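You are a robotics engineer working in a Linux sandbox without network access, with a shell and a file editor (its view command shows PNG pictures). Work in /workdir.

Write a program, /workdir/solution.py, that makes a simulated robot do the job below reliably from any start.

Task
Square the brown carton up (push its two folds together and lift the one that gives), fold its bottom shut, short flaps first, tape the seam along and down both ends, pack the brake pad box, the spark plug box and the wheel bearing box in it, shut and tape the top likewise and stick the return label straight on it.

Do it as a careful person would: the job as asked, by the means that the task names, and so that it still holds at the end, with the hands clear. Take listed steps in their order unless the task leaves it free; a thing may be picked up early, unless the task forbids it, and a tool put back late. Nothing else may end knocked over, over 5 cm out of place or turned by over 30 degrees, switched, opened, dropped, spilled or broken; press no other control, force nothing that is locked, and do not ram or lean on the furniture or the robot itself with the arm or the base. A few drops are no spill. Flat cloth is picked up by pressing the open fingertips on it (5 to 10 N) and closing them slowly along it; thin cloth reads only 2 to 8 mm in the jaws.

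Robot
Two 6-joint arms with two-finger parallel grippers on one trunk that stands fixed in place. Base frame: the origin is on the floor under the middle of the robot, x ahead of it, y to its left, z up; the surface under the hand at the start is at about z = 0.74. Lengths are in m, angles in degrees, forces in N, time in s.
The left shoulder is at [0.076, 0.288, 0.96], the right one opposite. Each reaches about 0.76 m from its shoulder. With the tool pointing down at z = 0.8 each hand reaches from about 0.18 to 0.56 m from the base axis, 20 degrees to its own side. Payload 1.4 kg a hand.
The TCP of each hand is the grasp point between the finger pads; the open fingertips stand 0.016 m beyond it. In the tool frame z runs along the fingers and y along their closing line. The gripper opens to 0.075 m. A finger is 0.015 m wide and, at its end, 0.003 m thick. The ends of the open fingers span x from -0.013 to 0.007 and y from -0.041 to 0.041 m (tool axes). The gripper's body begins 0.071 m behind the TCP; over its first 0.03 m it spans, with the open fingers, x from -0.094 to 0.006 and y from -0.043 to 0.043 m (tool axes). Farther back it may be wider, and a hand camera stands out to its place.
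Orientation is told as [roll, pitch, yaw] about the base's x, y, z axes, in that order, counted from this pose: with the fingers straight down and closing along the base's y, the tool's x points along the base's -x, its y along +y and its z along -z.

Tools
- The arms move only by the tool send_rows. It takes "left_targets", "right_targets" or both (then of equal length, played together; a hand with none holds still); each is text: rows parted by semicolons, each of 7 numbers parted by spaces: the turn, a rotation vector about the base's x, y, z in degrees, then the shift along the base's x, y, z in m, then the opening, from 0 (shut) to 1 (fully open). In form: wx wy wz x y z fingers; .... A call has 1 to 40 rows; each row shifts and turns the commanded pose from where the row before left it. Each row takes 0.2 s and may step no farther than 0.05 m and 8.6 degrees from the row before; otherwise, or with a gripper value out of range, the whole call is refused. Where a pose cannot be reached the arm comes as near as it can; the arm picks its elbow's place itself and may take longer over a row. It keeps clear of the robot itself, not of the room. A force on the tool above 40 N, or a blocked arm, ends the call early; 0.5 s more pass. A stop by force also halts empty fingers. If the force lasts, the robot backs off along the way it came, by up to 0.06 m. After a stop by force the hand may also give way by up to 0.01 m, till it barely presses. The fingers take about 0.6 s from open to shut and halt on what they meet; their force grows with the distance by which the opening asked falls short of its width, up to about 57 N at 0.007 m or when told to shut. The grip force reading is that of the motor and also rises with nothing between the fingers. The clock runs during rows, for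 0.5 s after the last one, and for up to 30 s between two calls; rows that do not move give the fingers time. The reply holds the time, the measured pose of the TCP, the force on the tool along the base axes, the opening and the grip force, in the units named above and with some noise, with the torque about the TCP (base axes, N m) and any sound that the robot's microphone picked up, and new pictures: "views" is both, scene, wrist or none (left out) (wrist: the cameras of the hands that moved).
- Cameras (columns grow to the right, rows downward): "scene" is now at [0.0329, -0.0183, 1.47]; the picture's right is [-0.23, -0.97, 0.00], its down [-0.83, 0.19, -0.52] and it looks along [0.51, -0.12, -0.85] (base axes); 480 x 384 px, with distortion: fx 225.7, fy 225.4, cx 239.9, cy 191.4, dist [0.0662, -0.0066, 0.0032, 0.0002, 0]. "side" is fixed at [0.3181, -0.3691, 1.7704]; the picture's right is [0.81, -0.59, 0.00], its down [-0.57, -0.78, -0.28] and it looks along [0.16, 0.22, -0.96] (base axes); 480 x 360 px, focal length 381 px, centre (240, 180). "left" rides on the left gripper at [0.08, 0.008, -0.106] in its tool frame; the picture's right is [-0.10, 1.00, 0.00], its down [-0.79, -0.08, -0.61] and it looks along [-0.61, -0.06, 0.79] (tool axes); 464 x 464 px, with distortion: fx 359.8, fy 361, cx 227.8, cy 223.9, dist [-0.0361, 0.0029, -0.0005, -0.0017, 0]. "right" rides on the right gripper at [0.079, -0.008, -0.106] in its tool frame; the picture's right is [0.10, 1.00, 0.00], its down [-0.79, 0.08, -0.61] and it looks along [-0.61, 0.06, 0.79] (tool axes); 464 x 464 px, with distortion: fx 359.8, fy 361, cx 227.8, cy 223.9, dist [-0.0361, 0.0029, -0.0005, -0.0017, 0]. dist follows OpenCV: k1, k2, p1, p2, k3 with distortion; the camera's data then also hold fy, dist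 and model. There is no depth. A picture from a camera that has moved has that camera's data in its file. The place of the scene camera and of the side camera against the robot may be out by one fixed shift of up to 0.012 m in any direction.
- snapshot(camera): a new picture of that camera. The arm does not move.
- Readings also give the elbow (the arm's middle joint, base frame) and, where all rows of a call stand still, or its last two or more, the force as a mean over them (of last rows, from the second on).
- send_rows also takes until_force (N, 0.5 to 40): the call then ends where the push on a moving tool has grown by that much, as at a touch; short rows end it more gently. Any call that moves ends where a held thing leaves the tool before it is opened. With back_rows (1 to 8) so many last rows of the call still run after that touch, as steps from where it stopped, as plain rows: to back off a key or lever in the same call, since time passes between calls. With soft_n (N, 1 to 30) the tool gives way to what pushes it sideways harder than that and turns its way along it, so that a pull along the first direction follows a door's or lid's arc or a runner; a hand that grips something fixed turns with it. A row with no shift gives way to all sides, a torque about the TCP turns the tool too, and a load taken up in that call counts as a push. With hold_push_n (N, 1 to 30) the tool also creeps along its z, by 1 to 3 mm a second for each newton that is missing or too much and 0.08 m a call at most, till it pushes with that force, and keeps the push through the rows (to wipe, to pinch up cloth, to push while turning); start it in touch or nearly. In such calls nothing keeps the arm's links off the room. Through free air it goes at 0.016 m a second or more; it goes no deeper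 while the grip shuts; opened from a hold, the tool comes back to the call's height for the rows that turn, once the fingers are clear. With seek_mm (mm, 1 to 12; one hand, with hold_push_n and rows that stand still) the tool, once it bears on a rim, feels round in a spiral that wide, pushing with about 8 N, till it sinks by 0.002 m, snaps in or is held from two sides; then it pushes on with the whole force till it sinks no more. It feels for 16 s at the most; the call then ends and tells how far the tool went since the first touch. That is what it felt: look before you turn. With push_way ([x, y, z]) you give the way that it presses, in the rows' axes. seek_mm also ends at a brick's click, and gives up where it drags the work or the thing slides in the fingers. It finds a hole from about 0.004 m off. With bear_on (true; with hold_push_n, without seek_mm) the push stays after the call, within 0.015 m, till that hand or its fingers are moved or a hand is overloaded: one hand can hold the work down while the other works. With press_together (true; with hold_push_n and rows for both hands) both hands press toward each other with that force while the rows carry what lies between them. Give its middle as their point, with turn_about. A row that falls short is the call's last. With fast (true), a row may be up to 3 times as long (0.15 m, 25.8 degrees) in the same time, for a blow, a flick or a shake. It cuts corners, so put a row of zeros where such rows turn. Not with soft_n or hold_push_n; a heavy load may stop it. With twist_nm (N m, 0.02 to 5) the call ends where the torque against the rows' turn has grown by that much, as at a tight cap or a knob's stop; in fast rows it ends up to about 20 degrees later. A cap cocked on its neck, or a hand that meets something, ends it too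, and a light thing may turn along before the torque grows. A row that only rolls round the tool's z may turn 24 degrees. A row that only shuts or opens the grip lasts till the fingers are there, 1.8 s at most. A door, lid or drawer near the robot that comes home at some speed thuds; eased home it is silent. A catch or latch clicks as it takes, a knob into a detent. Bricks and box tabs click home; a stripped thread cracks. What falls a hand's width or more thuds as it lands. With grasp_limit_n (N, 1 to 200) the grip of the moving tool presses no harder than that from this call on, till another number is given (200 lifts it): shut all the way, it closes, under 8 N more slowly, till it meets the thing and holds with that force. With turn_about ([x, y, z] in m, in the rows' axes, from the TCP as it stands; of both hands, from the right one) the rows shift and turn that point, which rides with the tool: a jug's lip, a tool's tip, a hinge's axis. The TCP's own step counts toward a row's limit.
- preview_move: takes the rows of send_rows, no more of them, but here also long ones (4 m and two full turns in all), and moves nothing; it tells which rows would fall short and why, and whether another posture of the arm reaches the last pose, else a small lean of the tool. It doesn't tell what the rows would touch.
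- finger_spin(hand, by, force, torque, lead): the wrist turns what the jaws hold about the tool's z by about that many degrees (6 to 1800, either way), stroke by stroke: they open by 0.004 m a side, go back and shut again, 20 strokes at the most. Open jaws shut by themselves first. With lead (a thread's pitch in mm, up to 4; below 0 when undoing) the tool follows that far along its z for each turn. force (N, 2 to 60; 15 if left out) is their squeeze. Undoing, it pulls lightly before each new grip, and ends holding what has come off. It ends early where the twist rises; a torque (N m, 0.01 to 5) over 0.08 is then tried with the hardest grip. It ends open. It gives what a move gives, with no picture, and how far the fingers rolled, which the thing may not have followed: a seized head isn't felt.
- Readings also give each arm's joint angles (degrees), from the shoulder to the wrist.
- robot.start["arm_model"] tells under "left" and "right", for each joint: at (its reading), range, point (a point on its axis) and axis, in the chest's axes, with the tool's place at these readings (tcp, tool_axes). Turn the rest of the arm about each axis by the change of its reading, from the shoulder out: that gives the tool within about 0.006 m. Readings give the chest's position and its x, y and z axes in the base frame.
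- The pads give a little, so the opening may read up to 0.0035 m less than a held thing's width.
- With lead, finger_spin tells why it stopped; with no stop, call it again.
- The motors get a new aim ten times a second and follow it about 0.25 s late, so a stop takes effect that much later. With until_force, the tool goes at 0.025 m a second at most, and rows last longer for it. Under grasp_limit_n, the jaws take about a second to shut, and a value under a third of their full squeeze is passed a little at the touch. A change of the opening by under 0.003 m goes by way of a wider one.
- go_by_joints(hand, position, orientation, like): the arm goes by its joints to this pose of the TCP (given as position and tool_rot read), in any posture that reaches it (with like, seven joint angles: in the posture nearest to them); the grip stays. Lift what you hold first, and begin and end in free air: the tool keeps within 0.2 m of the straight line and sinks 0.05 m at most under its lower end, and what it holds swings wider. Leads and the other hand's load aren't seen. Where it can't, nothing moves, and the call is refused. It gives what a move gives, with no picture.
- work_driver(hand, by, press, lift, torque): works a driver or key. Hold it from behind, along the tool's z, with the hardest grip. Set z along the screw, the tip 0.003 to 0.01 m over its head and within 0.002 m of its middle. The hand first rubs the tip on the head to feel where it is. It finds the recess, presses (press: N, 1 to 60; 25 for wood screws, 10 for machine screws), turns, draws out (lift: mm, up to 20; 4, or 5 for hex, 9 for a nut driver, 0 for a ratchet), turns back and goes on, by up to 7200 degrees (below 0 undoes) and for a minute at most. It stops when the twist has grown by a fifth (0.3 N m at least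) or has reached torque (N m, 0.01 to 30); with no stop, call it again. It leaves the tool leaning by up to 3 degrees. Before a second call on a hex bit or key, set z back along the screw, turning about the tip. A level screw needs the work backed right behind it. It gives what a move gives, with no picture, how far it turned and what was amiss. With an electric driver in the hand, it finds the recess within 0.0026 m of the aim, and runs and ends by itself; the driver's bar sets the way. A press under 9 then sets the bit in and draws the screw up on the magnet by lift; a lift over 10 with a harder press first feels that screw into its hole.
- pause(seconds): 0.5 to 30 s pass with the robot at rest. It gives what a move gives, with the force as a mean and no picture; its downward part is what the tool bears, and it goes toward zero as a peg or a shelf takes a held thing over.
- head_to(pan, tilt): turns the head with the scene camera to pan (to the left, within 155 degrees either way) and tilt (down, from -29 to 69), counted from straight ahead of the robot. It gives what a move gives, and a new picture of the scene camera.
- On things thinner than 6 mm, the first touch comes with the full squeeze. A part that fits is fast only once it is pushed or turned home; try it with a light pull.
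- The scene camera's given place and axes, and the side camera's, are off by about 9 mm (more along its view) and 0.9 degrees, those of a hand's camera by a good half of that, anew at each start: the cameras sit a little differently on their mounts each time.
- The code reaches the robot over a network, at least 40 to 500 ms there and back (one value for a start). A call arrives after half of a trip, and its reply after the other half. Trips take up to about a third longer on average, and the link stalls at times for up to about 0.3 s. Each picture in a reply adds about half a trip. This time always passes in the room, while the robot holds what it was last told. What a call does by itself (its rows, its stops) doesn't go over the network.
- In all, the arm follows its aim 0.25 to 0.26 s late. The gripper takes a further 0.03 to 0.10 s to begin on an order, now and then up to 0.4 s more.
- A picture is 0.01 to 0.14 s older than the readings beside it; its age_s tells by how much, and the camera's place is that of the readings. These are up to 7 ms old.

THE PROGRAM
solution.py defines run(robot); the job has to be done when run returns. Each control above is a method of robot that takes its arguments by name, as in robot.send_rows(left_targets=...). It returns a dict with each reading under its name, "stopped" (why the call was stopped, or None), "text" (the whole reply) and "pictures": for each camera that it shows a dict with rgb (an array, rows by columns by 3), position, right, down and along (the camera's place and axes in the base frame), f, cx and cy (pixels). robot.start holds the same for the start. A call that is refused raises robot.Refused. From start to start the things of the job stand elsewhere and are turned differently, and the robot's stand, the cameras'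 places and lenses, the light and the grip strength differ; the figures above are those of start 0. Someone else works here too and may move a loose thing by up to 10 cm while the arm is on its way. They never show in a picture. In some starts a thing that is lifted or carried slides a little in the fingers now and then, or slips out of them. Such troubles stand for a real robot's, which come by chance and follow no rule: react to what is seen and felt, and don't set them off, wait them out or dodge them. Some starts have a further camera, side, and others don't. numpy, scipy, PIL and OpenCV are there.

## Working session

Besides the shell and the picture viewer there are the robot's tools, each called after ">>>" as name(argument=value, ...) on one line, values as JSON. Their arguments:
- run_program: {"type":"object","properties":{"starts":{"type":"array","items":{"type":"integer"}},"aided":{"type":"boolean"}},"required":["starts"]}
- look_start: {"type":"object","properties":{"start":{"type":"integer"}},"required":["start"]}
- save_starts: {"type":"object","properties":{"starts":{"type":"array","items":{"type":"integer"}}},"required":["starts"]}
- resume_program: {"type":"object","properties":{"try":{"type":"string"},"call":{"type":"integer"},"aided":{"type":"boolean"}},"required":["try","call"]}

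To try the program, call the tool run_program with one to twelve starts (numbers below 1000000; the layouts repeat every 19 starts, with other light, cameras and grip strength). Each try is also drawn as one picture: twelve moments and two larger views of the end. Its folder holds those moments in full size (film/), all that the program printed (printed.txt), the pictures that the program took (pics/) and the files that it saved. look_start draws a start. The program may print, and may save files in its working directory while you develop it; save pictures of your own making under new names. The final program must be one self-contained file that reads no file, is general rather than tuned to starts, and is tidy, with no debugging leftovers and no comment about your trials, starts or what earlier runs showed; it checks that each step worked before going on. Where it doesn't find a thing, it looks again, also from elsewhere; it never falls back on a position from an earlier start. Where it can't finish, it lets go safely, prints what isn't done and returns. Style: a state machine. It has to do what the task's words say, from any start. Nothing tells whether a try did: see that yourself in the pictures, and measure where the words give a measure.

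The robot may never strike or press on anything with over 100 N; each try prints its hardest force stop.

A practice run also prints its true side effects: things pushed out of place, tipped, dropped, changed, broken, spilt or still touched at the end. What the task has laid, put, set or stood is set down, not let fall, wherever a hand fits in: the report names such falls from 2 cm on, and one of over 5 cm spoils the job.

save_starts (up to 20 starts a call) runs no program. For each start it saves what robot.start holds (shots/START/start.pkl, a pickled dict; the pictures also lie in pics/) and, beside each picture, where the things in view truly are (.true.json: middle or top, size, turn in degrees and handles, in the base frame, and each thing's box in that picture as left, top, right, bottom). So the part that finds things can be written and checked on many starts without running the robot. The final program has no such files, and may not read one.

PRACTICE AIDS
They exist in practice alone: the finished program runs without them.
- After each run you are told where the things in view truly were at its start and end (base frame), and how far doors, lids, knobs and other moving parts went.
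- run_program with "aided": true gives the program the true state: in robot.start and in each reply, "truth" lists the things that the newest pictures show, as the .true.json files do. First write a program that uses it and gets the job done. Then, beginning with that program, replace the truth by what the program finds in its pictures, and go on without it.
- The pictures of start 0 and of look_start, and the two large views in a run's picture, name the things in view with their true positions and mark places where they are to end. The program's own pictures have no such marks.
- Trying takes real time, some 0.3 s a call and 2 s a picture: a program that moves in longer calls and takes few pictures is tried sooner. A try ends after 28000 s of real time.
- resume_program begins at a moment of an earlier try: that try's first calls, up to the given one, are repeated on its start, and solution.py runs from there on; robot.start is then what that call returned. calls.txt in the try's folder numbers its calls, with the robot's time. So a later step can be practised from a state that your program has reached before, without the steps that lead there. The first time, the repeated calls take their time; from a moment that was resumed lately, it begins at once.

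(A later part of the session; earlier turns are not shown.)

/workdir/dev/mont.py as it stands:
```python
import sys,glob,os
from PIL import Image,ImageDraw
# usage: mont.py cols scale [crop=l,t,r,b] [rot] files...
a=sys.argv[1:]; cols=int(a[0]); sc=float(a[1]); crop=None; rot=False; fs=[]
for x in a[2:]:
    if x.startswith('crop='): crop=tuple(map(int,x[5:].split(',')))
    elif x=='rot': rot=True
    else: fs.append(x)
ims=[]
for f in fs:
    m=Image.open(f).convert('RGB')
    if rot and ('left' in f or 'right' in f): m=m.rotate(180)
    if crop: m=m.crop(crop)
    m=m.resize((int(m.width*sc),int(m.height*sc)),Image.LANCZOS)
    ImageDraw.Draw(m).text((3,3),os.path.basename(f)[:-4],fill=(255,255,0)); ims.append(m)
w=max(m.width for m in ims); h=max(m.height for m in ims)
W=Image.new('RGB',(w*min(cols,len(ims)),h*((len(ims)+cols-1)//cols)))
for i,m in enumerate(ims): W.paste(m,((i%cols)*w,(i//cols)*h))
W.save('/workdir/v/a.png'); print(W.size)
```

```bash
cd /workdir && cat dev/rp.py dev/tl.py dev/gt.py dev/rl.py | head -150; cat dev/hook.py dev/jhook.py
```

```text
# replay helper: job state of a run at call n, with eyes that replay its pictures
exec(open('/workdir/dev/eb.py').read()); exec(open('/workdir/src/e_job.py').read())
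_j=open('/workdir/dev/jhook.py').read(); exec(_j[_j.index('def thaw'):_j.index('def run(')])
def job_at(t,n):
    M=[m for m in pickle.load(open(rd(t)+'/marks.pkl','rb')) if m['n']<=n][-1]
    E=eyes(t); J=Job(E.body,E); J.__dict__.update(thaw(M['job'])); E.mounts=thaw(M['mounts']); E.gaze=GAZE
    E.table=None if M['table'] is None else np.float32(M['table']); E.body.load={h:v.reshape(-1,4) for h,v in thaw(M['load']).items()}
    for h in HANDS: E.body.arms[h].calibrate(np.array(M['errors'][h]))
    E.body.n=n; E.body.reading=log(t)[n]['r']; E.body.aim={h:(np.array(log(t)[n]['state'][h][0]),tool(*log(t)[n]['state'][h][1])) for h in HANDS}; E.body.opening={h:log(t)[n]['state'][h][2] for h in HANDS}
    return J,E
# tl.py TRY a b : fingertips in the carton's frame (mm), forces, and leads
import sys
exec(open('/workdir/dev/rp.py').read())
t,a,b=sys.argv[1],int(sys.argv[2]),int(sys.argv[3]); J,E=job_at(t,a); B=E.body; K=J.carton; L=log(t)
I=lambda v:' '.join('%4d'%round(x) for x in v)
for n in range(a,b+1):
    if n not in L: continue
    e=L[n]; B.reading=e['r']; o=[]
    if e['name']!='send_rows': print(n,e['name']); continue
    for h in HANDS:
        c,ax=(K.at(0,0,HEIGHT/2),K.axes) if K else (0*Z,np.eye(3))
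        o.append('%s %s F %s'%(h[0],I(1e3*ax.T@(B.tip(h)-c)),I(ax.T@B.force(h))))
    T={x['name']:x for x in e['r'].get('truth') or []}
    print(n,' | '.join(o),(e['r']['stopped'] or '')[:40],' '.join(re.findall(r'heard:(.*)',e['r']['text'])))
# gt.py TRY... : at each wrist look with the gun in hand: error of the estimated roller (relative to carton) under several priors
import sys
exec(open('/workdir/dev/rp.py').read())
def est(E,view,spread):
    hand=E.body.pose('right'); grasp=gun_grasp(20,True)
    slid=lambda x:(grasp[0]+x[:3],turn(vec(0,x[3],x[4]))@grasp[1])
    def blocks(x):
        gun=compose(hand,invert(slid(x))); return [gun_handle(gun)]+disc(*gun,RAD,0.0245,24)
    x,share=fit(view,view.colour('gun'),blocks,spread,(80,40,16,6),2); return slid(x),x,share
SP=[(1e-5,1e-5,1e-5,1e-3,1e-3),(0.01,1e-5,0.003,5,3),(0.01,0.002,0.006,0.3,3),(0.01,0.002,0.006,0.3,0.5)]
R=[]; RAD=float(__import__("os").environ.get("RAD",0.0525))
for t in sys.argv[1:]:
    L=log(t); Ms=pickle.load(open(rd(t)+'/marks.pkl','rb')); Tc=None
    for n in sorted(L):
        T={x['name']:x for x in L[n]['r'].get('truth') or []}
        if L[n]['name']!='snapshot': continue
        if 'brown carton' in T: Tc=T['brown carton']
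        M=[m for m in Ms if m['n']<n][-1]
        if M['state'] not in('tape','tape_end') or 'right' not in L[n]['pics'] or 'red tape gun' not in T: continue
        J,E=job_at(t,n); B=E.body; K=J.carton; v=look(E,n,'right'); o=[]; r=[]
        G=T['red tape gun']; c=np.array(G['centre']); hd=np.array(G['handles'][0])
        if c[2]<0.85: continue
        ax=yawed(Tc['yaw']); ax=ax if ax[:,0]@K.axes[:,0]>0 else ax@yawed(180)
        wc=np.array(Tc['centre']); cc=min((wc+s*ax[:,1]*(WIDTH/2) for s in(1,-1)),key=lambda p:np.linalg.norm(p-K.centre))
        I=lambda v:' '.join('%3d'%round(1e3*x) for x in v)
        for sp in SP:
            gr,x,sh=est(E,v,sp); g=compose(B.pose('right'),invert(gr))
            d_est=unit(g[1]@vec(-0.0934,-0.0175,0)); d_true=unit(hd-c)
            rt=c+turn(np.degrees(np.cross(d_est,d_true)))@g[1]@(ROLLER-GUN_MIDDLE)
            e=K.axes.T@(g[0]+g[1]@ROLLER-K.centre)-ax.T@(rt-cc); r.append(e); o.append(I(e)+' %.2f'%sh)
        R.append(r); print(t[4:],n,' | '.join(o),I(x[:3]),x[3:].round(1))
R=np.array(R)*1e3; print(R.mean(0).round(1),R.std(0).round(1))
exec(open('/workdir/dev/rp.py').read())
t,a,b=sys.argv[1],int(sys.argv[2]),int(sys.argv[3])
J,E=job_at(t,a); K=J.carton; B=E.body
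for n in range(a,b+1):
    e=log(t).get(n)
    if e is None or e['name']!='send_rows': continue
    B.reading=e['r']; g=compose(B.pose('right'),invert(J.grasp)); tx=e['r']['text']
    print(n,((K.axes.T@(g[0]+g[1]@ROLLER-K.centre)-0.053*Z)*1e3).round().astype(int),'al %.0f'%math.degrees(math.atan2(-g[1][:,0]@K.axes[:,0],-g[1][2,0])),'hub',(K.axes.T@g[1][:,2]).round(2)[[0,2]],'F',(K.axes.T@B.force('right')).round().astype(int),'L',((K.axes.T@(B.tip('left')-K.centre)-0.053*Z)*1e3).round().astype(int),(K.axes.T@B.force('left')).round().astype(int),tx.split('heard:')[1].split('\n')[0] if 'heard' in tx else '')
import pickle, sys, time
np.set_printoptions(precision=4,suppress=True,linewidth=200)
A=vec
def R2rpy(R): return Rotation.from_matrix(R@DOWN).as_euler('xyz',degrees=True)
class Dev(Body):
    def __init__(s,robot,state=None):
        if state and 'arm_model' not in robot.start:
            robot.start['arm_model']=ARM
        Body.__init__(s,robot); state and s.adrift.clear(); s.log=[]; s.n=0; s.last=robot.start
        if state:
            s.aim={h:(np.array(state[h][0]),tool(*state[h][1])) for h in HANDS}; s.opening={h:state[h][2] for h in HANDS}; s.n=state['n']
    def state(s):
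        d={h:([round(float(v),5) for v in s.aim[h][0]],[round(float(v),3) for v in R2rpy(s.aim[h][1])],float(s.opening[h])) for h in HANDS}; d['n']=s.n
        return d
    def call(s,name,**k):
        if s.log: s.log[-1]['state']=s.state()
        r=Body.call(s,name,**k); s.n+=1; s.last=r
        if 'heard' in r.get('text',''): print('>%d%s'%(s.n,r['text'].split('heard:')[1].split('\n')[0]),end=' ')
        s.log.append(dict(n=s.n,name=name,state=s.state(),r={k:v for k,v in s.reading.items() if k!='pictures'},pics={c:{a:b for a,b in p.items() if a!='rgb'} for c,p in r['pictures'].items()}))
        for c,p in r['pictures'].items(): cv2.imwrite('c%03d_%s.png'%(s.n,c),np.ascontiguousarray(p['rgb'][:,:,::-1]))
        return r
    def flush(s):
        if s.log: s.log[-1]['state']=s.state()
        pickle.dump(s.log,open('log.pkl','wb'))
    def truth(s): return {t['name']:t for t in s.last.get('truth') or []}
    def rep(s,tag='',cam='scene'):
        for c in cam.split(): s.call('snapshot',camera=c)
        T=s.truth(); c=T.get('brown carton',{})
        print(s.n,tag,'Fl',s.force('left').round(),'Fr',s.force('right').round(),c.get('centre'),c.get('yaw'),c.get('tilt'),'|',' '.join('%s %.0f'%(''.join(w[0] for w in n.split()[2:]),t['now']) for n,t in T.items() if 'now' in t and 'back wall' not in n and abs(t['now'])>2.5))
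        for n,t in T.items():
            if ('tape' in n or 'strip' in n) and 'gun' not in n: print(t)
def run(robot):
    b=Dev(robot,globals().get('STATE'))
    try: exp(b)
    except Trouble as e: print('TROUBLE',b.n,e,[v for k,v in b.last.items() if 'reach' in k])
    finally: b.flush()
def seq(L): return {h:[w[h] for w in L] for h in L[0]}
ARM={'left': {'at': [35.11, 22.28, 0.0, 83.17, 74.2, 90.71, 34.28], 'range': [[-148.0, 173.0], [-88.0, 118.0], [0.0, 0.0], [2.0, 175.0], [-88.0, 88.0], [2.0, 178.0], [-118.0, 118.0]], 'point': [[0.06, 0.3, -0.0409], [0.0763, 0.2885, 0.0], [0.0763, 0.2885, 0.0], [0.1582, 0.2309, 0.2443], [0.3645, 0.0859, 0.2368], [0.3972, 0.0629, 0.1631], [0.3653, 0.0859, 0.1275]], 'axis': [[0.0, 0.0, -1.0], [0.5752, 0.818, 0.0], [0.0, 0.0, 0.0], [0.5752, 0.818, 0.0], [0.5752, 0.818, 0.0], [0.818, -0.5752, 0.006], [-0.012, -0.0068, 0.9999]], 'slides': [False, False, False, False, False, False, False], 'tcp': [0.3229, 0.0874, -0.004], 'tool_axes': [[-0.9998, 0.0145, -0.0119], [0.0144, 0.9999, 0.0069], [0.012, 0.0068, -0.9999]]}, 'right': {'at': [8.15, 2.92, 0.0, 107.4, 69.72, 90.65, 7.78], 'range': [[-148.0, 173.0], [-88.0, 118.0], [0.0, 0.0], [2.0, 175.0], [-88.0, 88.0], [2.0, 178.0], [-118.0, 118.0]], 'point': [[0.06, -0.3, -0.0409], [0.0798, -0.2971, 0.0], [0.0798, -0.2971, 0.0], [0.0931, -0.2952, 0.2637], [0.3412, -0.2597, 0.2348], [0.3802, -0.2541, 0.1608], [0.3412, -0.2601, 0.1255]], 'axis': [[0.0, 0.0, 1.0], [-0.1417, 0.9899, 0.0], [0.0, 0.0, 0.0], [-0.1417, 0.9899, 0.0], [-0.1417, 0.9899, 0.0], [-0.9899, -0.1417, 0.0006], [0.001, -0.0113, -0.9999]], 'slides': [False, False, False, False, False, False, False], 'tcp': [0.2973, -0.2619, -0.0055], 'tool_axes': [[-1.0, -0.0064, -0.0009], [-0.0064, 0.9999, -0.0113], [0.001, -0.0113, -0.9999]]}}
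import base64, traceback
DRY='dry' in sys.argv[0]
def freeze(o):
    if isinstance(o,Carton): return ('$C',o.centre.tolist(),o.axes.tolist(),[float(v) for v in o.flaps],o.legs)
    if isinstance(o,np.ndarray): return ('$A',o.tolist())
    if hasattr(o,'_fields'): return ('$N',type(o).__name__,[freeze(v) for v in o])
    if isinstance(o,dict): return {k:freeze(v) for k,v in o.items()}
    if isinstance(o,(list,tuple)): return type(o)(freeze(v) for v in o)
    return o.item() if isinstance(o,np.generic) else o
def thaw(o):
    if isinstance(o,tuple) and o and isinstance(o[0],str) and o[0][:1]=='$':
        return Carton(np.array(o[1]),np.array(o[2]),o[3],o[4]) if o[0]=='$C' else np.array(o[1]) if o[0]=='$A' else globals()[o[1]](*thaw(o[2]))
    if isinstance(o,dict): return {k:thaw(v) for k,v in o.items()}
    if isinstance(o,(list,tuple)): return type(o)(thaw(v) for v in o)
    return o
def run(robot):
    b=Dev(robot,globals().get('STATE')); job=Job(b,Eyes(b)); state='survey'; marks=[]; b.job=job
    if 'JOB' in globals():
        state=JOB['state']; job.__dict__.update(thaw(JOB['job'])); b.load={h:v.reshape(-1,4) for h,v in thaw(JOB['load']).items()}; b.weight={h:(3.6 if h=='right' else 2.0)*(len(b.load[h])>3) for h in HANDS}; job.eyes.gaze=GAZE; job.eyes.mounts=thaw(JOB['mounts']); job.eyes.table=np.float32(JOB['table']); [b.arms[h].calibrate(np.array(JOB['errors'][h])) for h in HANDS]; b.random=np.random.default_rng(JOB['n']); job.places or not job.work_x or job.plan_places()
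    try:
        for _ in range(120):
            marks.append(dict(n=b.n,state=state,job=freeze({k:v for k,v in job.__dict__.items() if k not in('body','eyes','failures','visits')}),load=freeze(b.load),mounts=freeze(job.eyes.mounts),table=None if job.eyes.table is None else job.eyes.table.tolist(),errors={h:b.arms[h].errors.tolist() for h in HANDS}))
            if len(marks)<2 or marks[-2]['state']!=state: print('##',b.n,state)
            if state in STOP or not hasattr(job,state) or sum(m['state']==state for m in marks[-9:])>7 or job.visits['recover']>globals().get('MAXREC',4): break
            state=job.step(state)
    finally: b.flush(); pickle.dump(marks,open('marks.pkl','wb'))
if DRY: Body.lags=lambda *a: False

NAMES={'stand':('leaflet',90),'feeder':('label feeder',90),'spark':('spark plug box',180),'brake':('brake pad box',180),'bearing':('wheel bearing box',90)}
def versus(job):
    T={**{t['name']:t for t in job.body.robot.start.get('truth') or []},**job.body.truth()}; out=[]
    L=[(n,b.centre,heading(b.axes[:,0]),*NAMES[n]) for n,b in job.things.items() if n!='stand']
    if job.gun: L.append(('gun',job.gun[0]+job.gun[1]@GUN_MIDDLE,heading(job.gun[1][:,0]),'red tape gun',360))
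    if job.blank: L.append(('blank',job.blank.fold-0.12*job.blank.axes[:,0],heading(-job.blank.axes[:,0]),'brown carton',360))
    print('   vs',*['%s %s %.0f'%(n,((c-T[tn]['centre'])[:2]*1000).round().astype(int),wrap(hd-T[tn]['yaw'],per)) for n,c,hd,tn,per in L if tn in T],sep='|')
_sa=Job.see_all
def see_all(s): _sa(s); s.eyes.mounts['scene'].any() and versus(s)
Job.see_all=see_all

_sc=Job.see_carton
def see_carton(s):
    try: c=_sc(s)
    finally:
        T=s.body.truth(); t=T.get('brown carton',{})
    fl=' '.join('%s %.0f'%(''.join(w[0] for w in n.split()[2:]),t['now']) for n,t in T.items() if 'now' in t and abs(t['now'])>2.5)
    if t: print('   K',s.body.n,(c.centre[:2]*1e3).round().astype(int),round(heading(c.axes[:,0])),np.round(c.flaps).astype(int),'| true',(np.array(t['centre'][:2])*1e3).round().astype(int),round(t['yaw']),fl)
    return c
Job.see_carton=see_carton

_T=Trouble.__init__
def _ti(s,*a):
    Exception.__init__(s,*a); s.where=[f.name+':%d'%f.lineno for f in traceback.extract_stack()[-4:-1]]
Trouble.__init__=_ti
Trouble.__str__=lambda s:'%s %s'%(s.args[0][:150],s.where)

_roll=Job.roll
def roll(s,*a,**k):
    r=_roll(s,*a,**k)
    if globals().get('ROLLS'):
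        g=compose(s.body.pose('right'),invert(s.grasp)); K=s.carton; b=s.body; I=lambda v:' '.join('%d'%round(x) for x in v)
        print(b.n,I(1e3*K.axes.T@(g[0]+g[1]@ROLLER-K.at(0,0,TOP))),'a%.0f'%math.degrees(math.atan2(-g[1][:,0]@K.axes[:,0],-g[1][2,0])),'F',I((K.axes.T@b.force('right'))[[0,2]]),'L',I(K.axes.T@b.force('left')))
    return r
Job.roll=roll

import builtins
_out=None if DRY else open('dev.txt','w')
def print(*a,**k):
    if DRY: return builtins.print(*a,**k)
    builtins.print(*a,**k,file=_out,flush=True); s=str(a[0]) if a else ''
    if globals().get('LOUD') or s[:1] not in ' >#' and not s.startswith(('left','right')): builtins.print(*(str(x)[:110] for x in a),**k)
```

```bash
cd /workdir && ls runs/102_start51/c3[23]* runs/102_start55/c28* runs/102_start49/c30* runs/102_start49/c39* runs/102_start55/c6* ; python3 dev/mont.py 3 1 runs/102_start51/c33?_right.png runs/102_start55/c28[5-8]_right.png runs/102_start49/c30[4-7]_right.png; cat src/d_eyes.py | head -c 29000
```

```text
runs/102_start49/c302_scene.png
runs/102_start49/c303_scene.png
runs/102_start49/c305_left.png
runs/102_start49/c307_right.png
runs/102_start49/c390_scene.png
runs/102_start49/c392_left.png
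runs/102_start49/c394_right.png
runs/102_start49/c398_scene.png
runs/102_start49/c399_scene.png
runs/102_start51/c324_right.png
runs/102_start51/c329_scene.png
runs/102_start51/c330_scene.png
runs/102_start51/c332_left.png
runs/102_start51/c334_right.png
runs/102_start51/c338_scene.png
runs/102_start51/c339_scene.png
runs/102_start55/c283_scene.png
runs/102_start55/c284_scene.png
runs/102_start55/c286_left.png
runs/102_start55/c288_right.png
runs/102_start55/c607_right.png
runs/102_start55/c612_scene.png
runs/102_start55/c613_scene.png
runs/102_start55/c615_left.png
runs/102_start55/c617_right.png
runs/102_start55/c621_scene.png
runs/102_start55/c622_scene.png
runs/102_start55/c624_right.png
runs/102_start55/c633_right.png
runs/102_start55/c638_scene.png
runs/102_start55/c640_right.png
runs/102_start55/c650_scene.png
runs/102_start55/c652_right.png
runs/102_start55/c671_right.png
runs/102_start55/c682_right.png
runs/102_start55/c693_right.png
(1392, 464)


# ---------------------------------------------------------------- finding things

GAZE, OTHER_GAZES = (-15, 55), ((-45, 52), (15, 58))
FINGER_ENDS = np.array([(0.0052, side * 0.0392, TIP) for side in (1, -1)])
JOINT_DOUBT, JOINT_PLAY = np.radians((0.7, 0.8, 0.8, 1.5, 1.5, 3.0)), np.radians([0.25] * 6)
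HAND_CAMERA_DOUBT, HEAD_CAMERA_DOUBT = (0.005, 0.005, 0.01, 0.5, 0.5, 0.5), (0.008, 0.008, 0.012, 0.8, 0.8, 0.8)


class Unseen(Trouble):
    """A thing was not found in the pictures."""


def offset_pose(x):
    return x[:3], turn(x[3:])


def patches(mask, opening=1):
    """The pixels (column, row) of each patch in a mask, the largest patch first."""
    mask = cv2.morphologyEx(mask.astype(np.uint8), cv2.MORPH_OPEN, np.ones((opening,) * 2, np.uint8))
    count, labels, stats, _ = cv2.connectedComponentsWithStats(mask)
    return [np.argwhere(labels == n)[:, ::-1].astype(float) for n in 1 + np.argsort(-stats[1:, 4])[:12]]


def best_match(matches, least, name):
    """The best of some findings, each given with the share of its outline that fits the picture."""
    thing, share = max(matches, key=lambda match: match[1], default=(None, 0))
    if share < least:
        raise Unseen('the %s is not seen' % name)
    return thing


def moved_blank(blank, x):
    middle = blank_block(blank).centre * (1, 1, 0)
    return Blank(middle + vec(x[0], x[1], 0) + yawed(x[2]) @ (blank.fold - middle), yawed(x[2]) @ blank.axes, blank.angle + sum(x[3:]))


class Eyes:
    """Takes pictures with calibrated cameras and finds the things of the job in them."""

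    def __init__(self, body):
        self.body, self.gaze, self.table = body, None, None
        self.mounts = {camera: np.zeros(6) for camera in ('scene', *HANDS)}

    def look(self, camera='scene', screens=(), gaze=GAZE):
        body = self.body
        if camera == 'scene' and gaze != self.gaze:
            body.call('head_to', pan=gaze[0], tilt=gaze[1])
            self.gaze = gaze
        view = View(body.call('snapshot', camera=camera)['pictures'][camera])
        view.camera, view.given = camera, view.pose
        if camera in HANDS:
            view.angles = body.arms[camera].angles(*body.read_pose(camera))[0]
            view.drive = np.tanh((body.arms[camera].angles(*body.aim[camera])[0] - body.arms[camera].errors - view.angles) / 0.005)
            view.given = compose(invert(body.read_pose(camera)), view.pose)
        self.mount(view, self.mounts[camera], body.arms[camera].errors if camera in HANDS else None)
        for h in HANDS:
            cover = np.vstack([hand_spheres(body.width(h) / 0.075), body.load[h][:0 if h == camera else None]])
            centres, radii = body.arms[h].spheres(body.arms[h].angles(*body.pose(h))[0], cover)
            spheres = np.c_[centres, radii + 0.003]
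            view.spheres = np.vstack([view.spheres, spheres[np.linalg.norm(centres - view.pose[0], axis=1) > radii + 0.065]])
        view.screens = [DECK, *screens]
        return view

    def mount(self, view, offset, errors=None):
        """Set a view's pose for this offset of its camera and these errors of its arm's joints."""
        view.pose = compose(view.given, offset_pose(offset))
        if errors is not None:
            view.pose = compose(self.body.arms[view.camera].chain(view.angles + errors)[:2], view.pose)

    def aims(self, h, targets, distance, blocks, opening=1.0):
        """Free tool poses with which the hand's camera has one of the targets that far away, above its fingers."""
        R = np.repeat(leanings(range(0, 76, 15), range(-180, 180, 30), range(-180, 180, 30)), len(targets), 0)
        sight = R @ unit(vec(-0.45, 0, 0.9))
        p = np.tile(targets, (len(R) // len(targets), 1)) - distance * sight - R @ vec(0.08, 0, -0.106)
        free = self.body.worth(h, p[:, None], R[:, None], [blocks], opening, margin=0.03, touching=False) > 0.7
        return p[free], R[free], sight[free]

    def calibration_poses(self, h, blank, blocks, count=8):
        """Poses that show two or more corners of the flat carton and differ much in each joint."""
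        block = blank_block(blank)
        corners = block.centre + (np.array([(i, j, 0) for i in (1, -1) for j in (1, -1)]) * block.half) @ block.axes.T
        p, R, sight = self.aims(h, np.vstack([block.centre, (corners + 2 * block.centre) / 3]), 0.39, blocks)
        seen = np.einsum('nij,nci->ncj', R @ turn(-38 * Y), corners - (p + R @ vec(0.08, 0, -0.106))[:, None])
        down, across = -seen[..., 0] / seen[..., 2], seen[..., 1] / seen[..., 2]
        good = (((np.abs(across) < 0.54) & (down > -0.54) & (down < 0.2)).sum(1) >= 2) & (sight[:, 2] < -0.6)
        q = self.body.arms[h].angles(p, R)[0]
        good &= (q[:, 1] > -0.4) & (np.abs(q[:, 0]) < 1.35)
        p, R, q = p[good], R[good], q[good] * (2, 1.5, 1.5, 1, 1, 0.6)
        apart, chosen = np.linalg.norm(q - q.mean(0), axis=1), []
        for _ in range(min(count, len(q))):
            chosen.append(np.argmax(apart))
            apart = np.minimum(apart if len(chosen) > 1 else np.inf, np.linalg.norm(q - q[chosen[-1]], axis=1))
        return [(p[k], R[k], 1.0) for k in sorted(chosen, key=lambda k: q[k, 5])]

    def place_view(self, view, plates, spread, reaches):
        """Move a view's camera till the flat carton fits. Returns the offset of the camera, and the share that fits."""
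        pose = view.pose

        def build(x):
            view.pose = compose(pose, offset_pose(x))
            return plates

        x, share = fit(view, view.colour('card'), build, spread, reaches, 1.0)
        build(x)
        return x, share

    def calibrate(self, views, scene, blank):
        """Find the errors of the joints and of the cameras' mounts from views of the flat carton.

        Each arm has six numbers for its camera, six for its joints' errors and six for their play.
        """
        plates = blank_plates(blank)
        views = [view for view in views if self.place_view(view, plates, [0.015] * 3 + [3] * 3, (70, 45, 25, 12, 6, 3))[1] > 0.6]
        edges, ends = [view.edges(view.colour('card'), plates, 3)[0] for view in views], []
        for h in HANDS:
            own = [view for view in views if view.camera == h]
            if len(own) < 5:
                raise Unseen('the %s camera does not see the flat carton' % h)
            self.mount(own[0], self.mounts[h], np.zeros(6))
            ends += [(own[0], k, fingertip(own, pixel)) for k, pixel in enumerate(own[0].project(self.finger_ends(own[0], np.zeros(6))))]
        spread = np.r_[0.02, 0.02, 2, 0.5, 2 * [*HAND_CAMERA_DOUBT, *JOINT_DOUBT, *JOINT_PLAY]]

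        def residuals(x):
            parts, errors = dict(zip(HANDS, x[4:].reshape(2, 3, 6))), {}
            for view in views:
                offset, error, play = parts[view.camera]
                errors[view] = error + play * view.drive
                self.mount(view, offset, errors[view])
            plates = blank_plates(moved_blank(blank, x[:4]))
            return np.concatenate([softened(view.misses(plates, found), 8) for view, found in zip(views, edges)] + [x / spread]
                                  + [(view.project(self.finger_ends(view, errors[view])[k]) - pixel) / 1.5 for view, k, pixel in ends if pixel is not None])

        x = least_squares(residuals, 0 * spread, x_scale=spread, max_nfev=15, ftol=1e-3).x
        for h, (offset, error, _) in zip(HANDS, x[4:].reshape(2, 3, 6)):
            self.mounts[h] = offset
            self.body.calibrate(h, error)
        self.mount(scene, np.zeros(6))
        self.mounts['scene'], share = self.place_view(scene, blank_plates(moved_blank(blank, x[:4])), HEAD_CAMERA_DOUBT, (10, 5, 2))
        print('   calibrated', len(views), round(share, 2), (8 * residuals(x)[:-48].std()).round(1), sum(e[2] is None for e in ends))  # DEV
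        if share < 0.6:
            raise Unseen('the cameras do not agree')

    def finger_ends(self, view, errors):
        p, R = self.body.arms[view.camera].chain(view.angles + errors)[:2]
        return p + FINGER_ENDS @ R.T

    # ------------------------------------------------------------ things on the table

    def find_table(self, view):
        """Note the corners of what is seen of the table."""
        pixels = np.vstack([patch for patch in patches(view.colour('table') > 0.5, 3) if len(patch) > 300] or [np.zeros((0, 2))])
        if len(pixels) < 2000:
            raise Unseen('the table is not seen')
        self.table = cv2.convexHull(view.on_level(pixels, TABLE)[:, :2].astype(np.float32))

    def within_table(self, points):
        """How far inside the table's edge each point lies."""
        return np.array([cv2.pointPolygonTest(self.table, (float(x), float(y)), True) for x, y in np.reshape(points, (-1, 3))[:, :2]])

    def spots(self, view, mask, height, opening=1):
        """The patches of a mask that lie on the table, as points at that height above it."""
        found = [view.on_level(patch, TABLE + height) for patch in patches(mask & ~view.hidden(), opening)]
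        return [points for points in found if self.within_table(points.mean(0))[0] > -0.03]

    def match(self, view, image, blocks_at, pose, reach, turns, slack=0.0015):
        """The pose near a given one at which some blocks cover a patch in the image, and how well they do."""
        worth, x = view.search(image, lambda x: blocks_at(nudged(pose, x)), reach, turns)
        pose, scale = nudged(pose, x), view.focal[0] / np.linalg.norm(pose[0] - view.pose[0])
        x, share = fit(view, image, lambda x: blocks_at(nudged(pose, x)), (0.01, 0.01, 8),
                       [max(2, scale * k) for k in (0.012, 0.006, 0.003)], max(0.8, slack * scale))
        return nudged(pose, x), share

    def stand(self, view):
        white = view.colour('white')
        image = np.minimum(cv2.morphologyEx(white, cv2.MORPH_CLOSE, np.ones((21, 21))), np.maximum(white, 1 - view.colour('table')))
        for points in self.spots(view, white > 0.5, 0.13, 3):
            if len(points) > 400:
                pose, share = self.match(view, image, lambda pose: [sheet_on(standing(STAND, pose))], (points.mean(0), np.eye(3)), 0.12, range(-20, 21, 5), 0.006)
                if share > 0.4:
                    return sheet_on(standing(STAND, pose), 0.12)
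        raise Unseen('the leaflet is not seen')

    def feeder(self, view):
        """The feeder is the dark thing on the table; the label on it tells its pose."""
        image, found = cv2.morphologyEx(view.colour('white'), cv2.MORPH_CLOSE, np.ones((3, 3))), []
        for points in self.spots(view, cv2.dilate(view.colour('dark'), np.ones((3, 3))) > 0.5, 0.06, 3):
            if len(points) > 60 and self.within_table(points.mean(0))[0] > 0.03:
                found.append(self.match(view, image, lambda pose: [label_on(standing(FEEDER, pose))], (points.mean(0), np.eye(3)), 0.05, range(-70, 71, 7)))
        return standing(FEEDER, best_match(found, 0.65, 'label feeder'))

    def gun(self, view):
        """The tape gun, lying on either side."""
        image, found = view.colour('red'), []
        for points in self.spots(view, image > 0.5, 0.04, 2)[:2]:
            for axes in (np.eye(3), turn(180 * X)):
                found.append(self.match(view, image, gun_red_parts, (points.mean(0) * (1, 1, 0) + (TABLE + 0.029) * Z, axes), 0.15, range(0, 360, 6)))
        return best_match(found, 0.7, 'tape gun')

    def box(self, view, name):
        """A box is what is not table and lies nearer to its own colour than to that of the other boxes."""
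        far = {other: cv2.distanceTransform(np.uint8(cv2.erode(view.colour(other), np.ones((2, 2))) < 0.5), cv2.DIST_L2, 3) for other in BOXES}
        image = (1 - view.colour('table')) * (far[name] <= np.min(list(far.values()), axis=0))
        found = [self.match(view, image, lambda pose: [standing(BOXES[name], pose)], (points.mean(0), np.eye(3)), 0.035, range(-90, 90, 9), 0.003)
                 for points in self.spots(view, view.colour(name) > 0.5, 0.015)[:3]]
        return standing(BOXES[name], best_match(found, 0.4, name + ' box'))

    def flat_blank(self, view):
        """The flat carton, wherever it lies. The slots between its flaps tell left from right."""
        image = view.colour('card') * ramp(view.colour('warm'), 0.3, 0.2)
        for points in self.spots(view, image > 0.9, 0, 3)[:1]:
            blank_at = lambda pose: Blank((pose[0] + pose[1][:, 0] * (LENGTH + WIDTH) / 2) * (1, 1, 0) + TABLE * Z, pose[1], 0.0)
            pose, share = self.match(view, image, lambda pose: blank_plates(blank_at(pose)), (points.mean(0), np.eye(3)), 0.08, range(0, 180, 6), 0.006)
            blanks = [blank_at((pose[0], yawed(half_turn) @ pose[1])) for half_turn in (0, 180)]
            slots = np.array([[(-WIDTH + dx, side * y, 0.008) for side in (1, -1) for y in np.linspace(0.065, 0.125, 8)] for dx in (-0.004, 0, 0.004)])
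            if share > 0.5:
                return min(blanks, key=lambda blank: view.sample(view.rgb[..., 0], view.project(blank.fold + slots @ blank.axes.T)).min(0).mean())
        raise Unseen('the flat carton is not seen')

    def has_left(self, view, blocks):
        """Whether the table shows where these blocks should be."""
        inside = cv2.erode(view.silhouette(blocks), np.ones((5, 5))) > 0
        return inside.any() and (view.colour('table')[inside] > 0.7).mean() > 0.04

    # ------------------------------------------------------------ close looks

    def close_by(self, view, image, blocks_at, pose, name):
        """A thing's pose as a hand's camera sees it. Its size in the picture counts half toward its height."""
        pose = self.match(view, image, blocks_at, pose, 0.035, range(-12, 13, 6), 0.002)[0]

        def moved(x):
            return pose[0] + x[:3], yawed(x[3]) @ pose[1]

        x, share = fit(view, image, lambda x: blocks_at(moved(x)), (0.006, 0.006, 0.005, 3), (10, 6, 3), 1.8)
        print('   close', name, round(share, 2), round(x[2], 3))  # DEV
        if share < 0.5:
            raise Unseen('the %s is not where it was' % name)
        return moved(x * (0.5, 0.5, 0.5, 1))

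    def box_close_by(self, view, name, box):
        return Block(*self.close_by(view, 1 - view.colour('table'), lambda pose: [Block(*pose, box.half)], box[:2], name + ' box'), box.half)

    def gun_close_by(self, view, gun):
        return self.close_by(view, view.colour('red'), gun_red_parts, gun, 'tape gun')

    def label_close_by(self, view, feeder):
        image = cv2.morphologyEx(view.colour('white'), cv2.MORPH_CLOSE, np.ones((7, 7)))
        return Block(*self.close_by(view, image, lambda pose: [Block(*pose, LABEL)], label_on(feeder)[:2], 'label'), LABEL)

    def gun_in_hand(self, view, grasp):
        """The grasp as the hand's camera shows it: the gun may slide along its handle and pivot between the pads."""
        hand = self.body.pose('right')

        def slid(x):
            return grasp[0] + x[:3], turn(vec(0, *x[3:])) @ grasp[1]

        def blocks(x):
            gun = compose(hand, invert(slid(x)))
            return [gun_handle(gun)] + disc(*gun, 0.0545, 0.0245, 24)

        x, share = fit(view, view.colour('gun'), blocks, (0.01, 0.002, 0.005, 1.2, 1.5), (80, 40, 16, 6), 2)
        print('   in hand', x, round(share, 2))  # DEV
        if share < 0.5:
            raise Unseen('the tape gun has moved in the hand')
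        return slid(x)

    # ------------------------------------------------------------ the carton

    def taped(self, view, carton, points):
        """The share of these points on the carton that are of a warmer colour than the card beside them, of those in sight."""
        beside = np.vstack([points + side * 0.05 * carton.axes[:, 1] for side in (1, -1)])
        points, beside = (spots[view.sees(spots, [carton.trunk()])] for spots in (points, beside))
        if min(len(points), len(beside)) < 5:
            raise Unseen('the tape is out of sight')
        tape, card = (view.sample(view.colour('warm'), view.project(spots)) for spots in (points, beside))
        return (tape > np.median(card) + 0.04).mean()

    def label_on_carton(self, view, carton, lane):
        image = cv2.morphologyEx(view.colour('white'), cv2.MORPH_CLOSE, np.ones((3, 3)))
        pose, share = self.match(view, image, lambda pose: [Block(*pose, LABEL)], (carton.at(0, lane, HEIGHT / 2 + CARD), carton.axes), 0.07, range(-40, 41, 5))
        if share < 0.6:
            raise Unseen('the label is not seen on the carton')
        return Block(*pose, LABEL)

    def card(self, view):
        """The colour of card, but not where the other things are."""
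        return view.colour('card') * (1 - view.colour('red'))

    def blank(self, view, guess):
        """The carton before it is square, near a guess or else at any angle of its walls."""
        image, middle, found = self.card(view), blank_block(guess).centre * (1, 1, 0), []
        for angle in (guess.angle, 0, 20, 45, 70, 90, 115, 140):
            blank = guess._replace(fold=guess.fold + middle - blank_block(guess._replace(angle=angle)).centre * (1, 1, 0), angle=angle)
            blank = moved_blank(blank, view.search(image, lambda x: blank_plates(moved_blank(blank, x)), 0.15, range(-30, 31, 6))[1])
            x, share = fit(view, image, lambda x: blank_plates(moved_blank(blank, x)), (0.01, 0.01, 8, 15), (6, 4, 2))
            found.append((share, moved_blank(blank, x)))
            if share > 0.85:
                break
        share, blank = max(found, key=lambda match: match[0])
        if share < 0.6:
            raise Unseen('the carton is not seen')
        return blank._replace(angle=max(blank.angle, 0.0))

    def flap_angles(self, view, image, carton, shear):
        """The flaps' angles that best explain where there is card and how it is shaded."""
        shading, flaps = Shading(view, image, Carton(carton.centre, carton.axes, [-15] * 4, carton.legs).blocks()), list(carton.flaps)
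        body = shading.cast(carton.plates(shear)[4:] + [standing(vec(LENGTH, WIDTH, CARD) / 2, (carton.centre, carton.axes))])

        def flap(i, angle):
            return Carton(carton.centre, carton.axes, [angle] * 4).plates(shear)[i]

        for i in (2, 3, 0, 1):
            if i < 2 and min(flaps[2:]) > 35:
                break
            rest = shading.cast([flap(k, flaps[k]) for k in range(4) if k != i], body)
            angles = np.arange(-12, 105 if i < 2 else 89 if carton.flaps[i] > 35 else 65, 4.0)
            costs = [shading.cost(shading.cast([flap(i, angle)], rest), carton.at(0, 0, HEIGHT / 2)[2]) for angle in angles]
            flaps[i] = float(angles[np.argmin(costs + 0.008 * np.minimum(np.abs(angles - carton.flaps[i]) / 30, 1))])
        return flaps

    def carton(self, view, guess, reach=0.15):
        """The squared carton near a guess."""
        image, found = self.card(view), []
        loose = guess.axes[2, 2] > 0.5 and min(guess.flaps) < 90
        spread = np.r_[0.012, 0.012, 10, 12 if guess.legs and max(guess.flaps) < 60 else 2, [4] * 4 if loose else []]

        def varied(carton, x):
            return Carton(*nudged((carton.centre, carton.axes), x), np.add(carton.flaps, x[4:] if len(x) > 4 else 0), carton.legs)

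        def refined(carton, shear, reaches):
            x, share = fit(view, image, lambda x: varied(carton, x).plates(shear + x[3]), spread, reaches)
            return varied(carton, x), shear + x[3], share

        near = varied(guess, view.search(image, lambda x: varied(guess, x).blocks(), reach, (-20, 0, 20))[1] * (1, 1, 0))
        for degrees in (0, 12, -12, 24, -24, 40, -40):
            found.append(refined(varied(near, view.search(image, lambda x: varied(near, x).blocks(), 0.03, [degrees])[1]), 0, (6, 4, 2)))
            if found[-1][2] > 0.85:
                break
        carton, shear, share = max(found, key=lambda match: match[2])
        if loose:
            carton.flaps = self.flap_angles(view, image, carton, shear)
            carton, shear, share = refined(carton, shear, (3, 2))
        if share < 0.7:
            raise Unseen('the carton is not seen as it should be')
        return carton

    def likeliest_carton(self, view, guesses):
        """The carton as the best of some guesses leads to it. One that stands on its open end has to show its tape."""
        found = []
        for guess in guesses:
            with suppress(Unseen):
                found.append(self.carton(view, guess))
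        if not found:
            raise Unseen('the carton is not seen as it should be')
        shading = Shading(view, self.card(view), [block for carton in found for block in carton.blocks()])
        costs = [shading.cost(shading.cast(carton.plates()), TABLE + HEIGHT + FLAP) + 0.02 * k for k, carton in enumerate(found)]
        for k, carton in enumerate(found):
            if carton.axes[2, 2] < -0.5:
                costs[k] += 0.2 - 0.4 * self.taped(view, carton, carton.seam(-1))
        return found[np.argmin(costs)]
```

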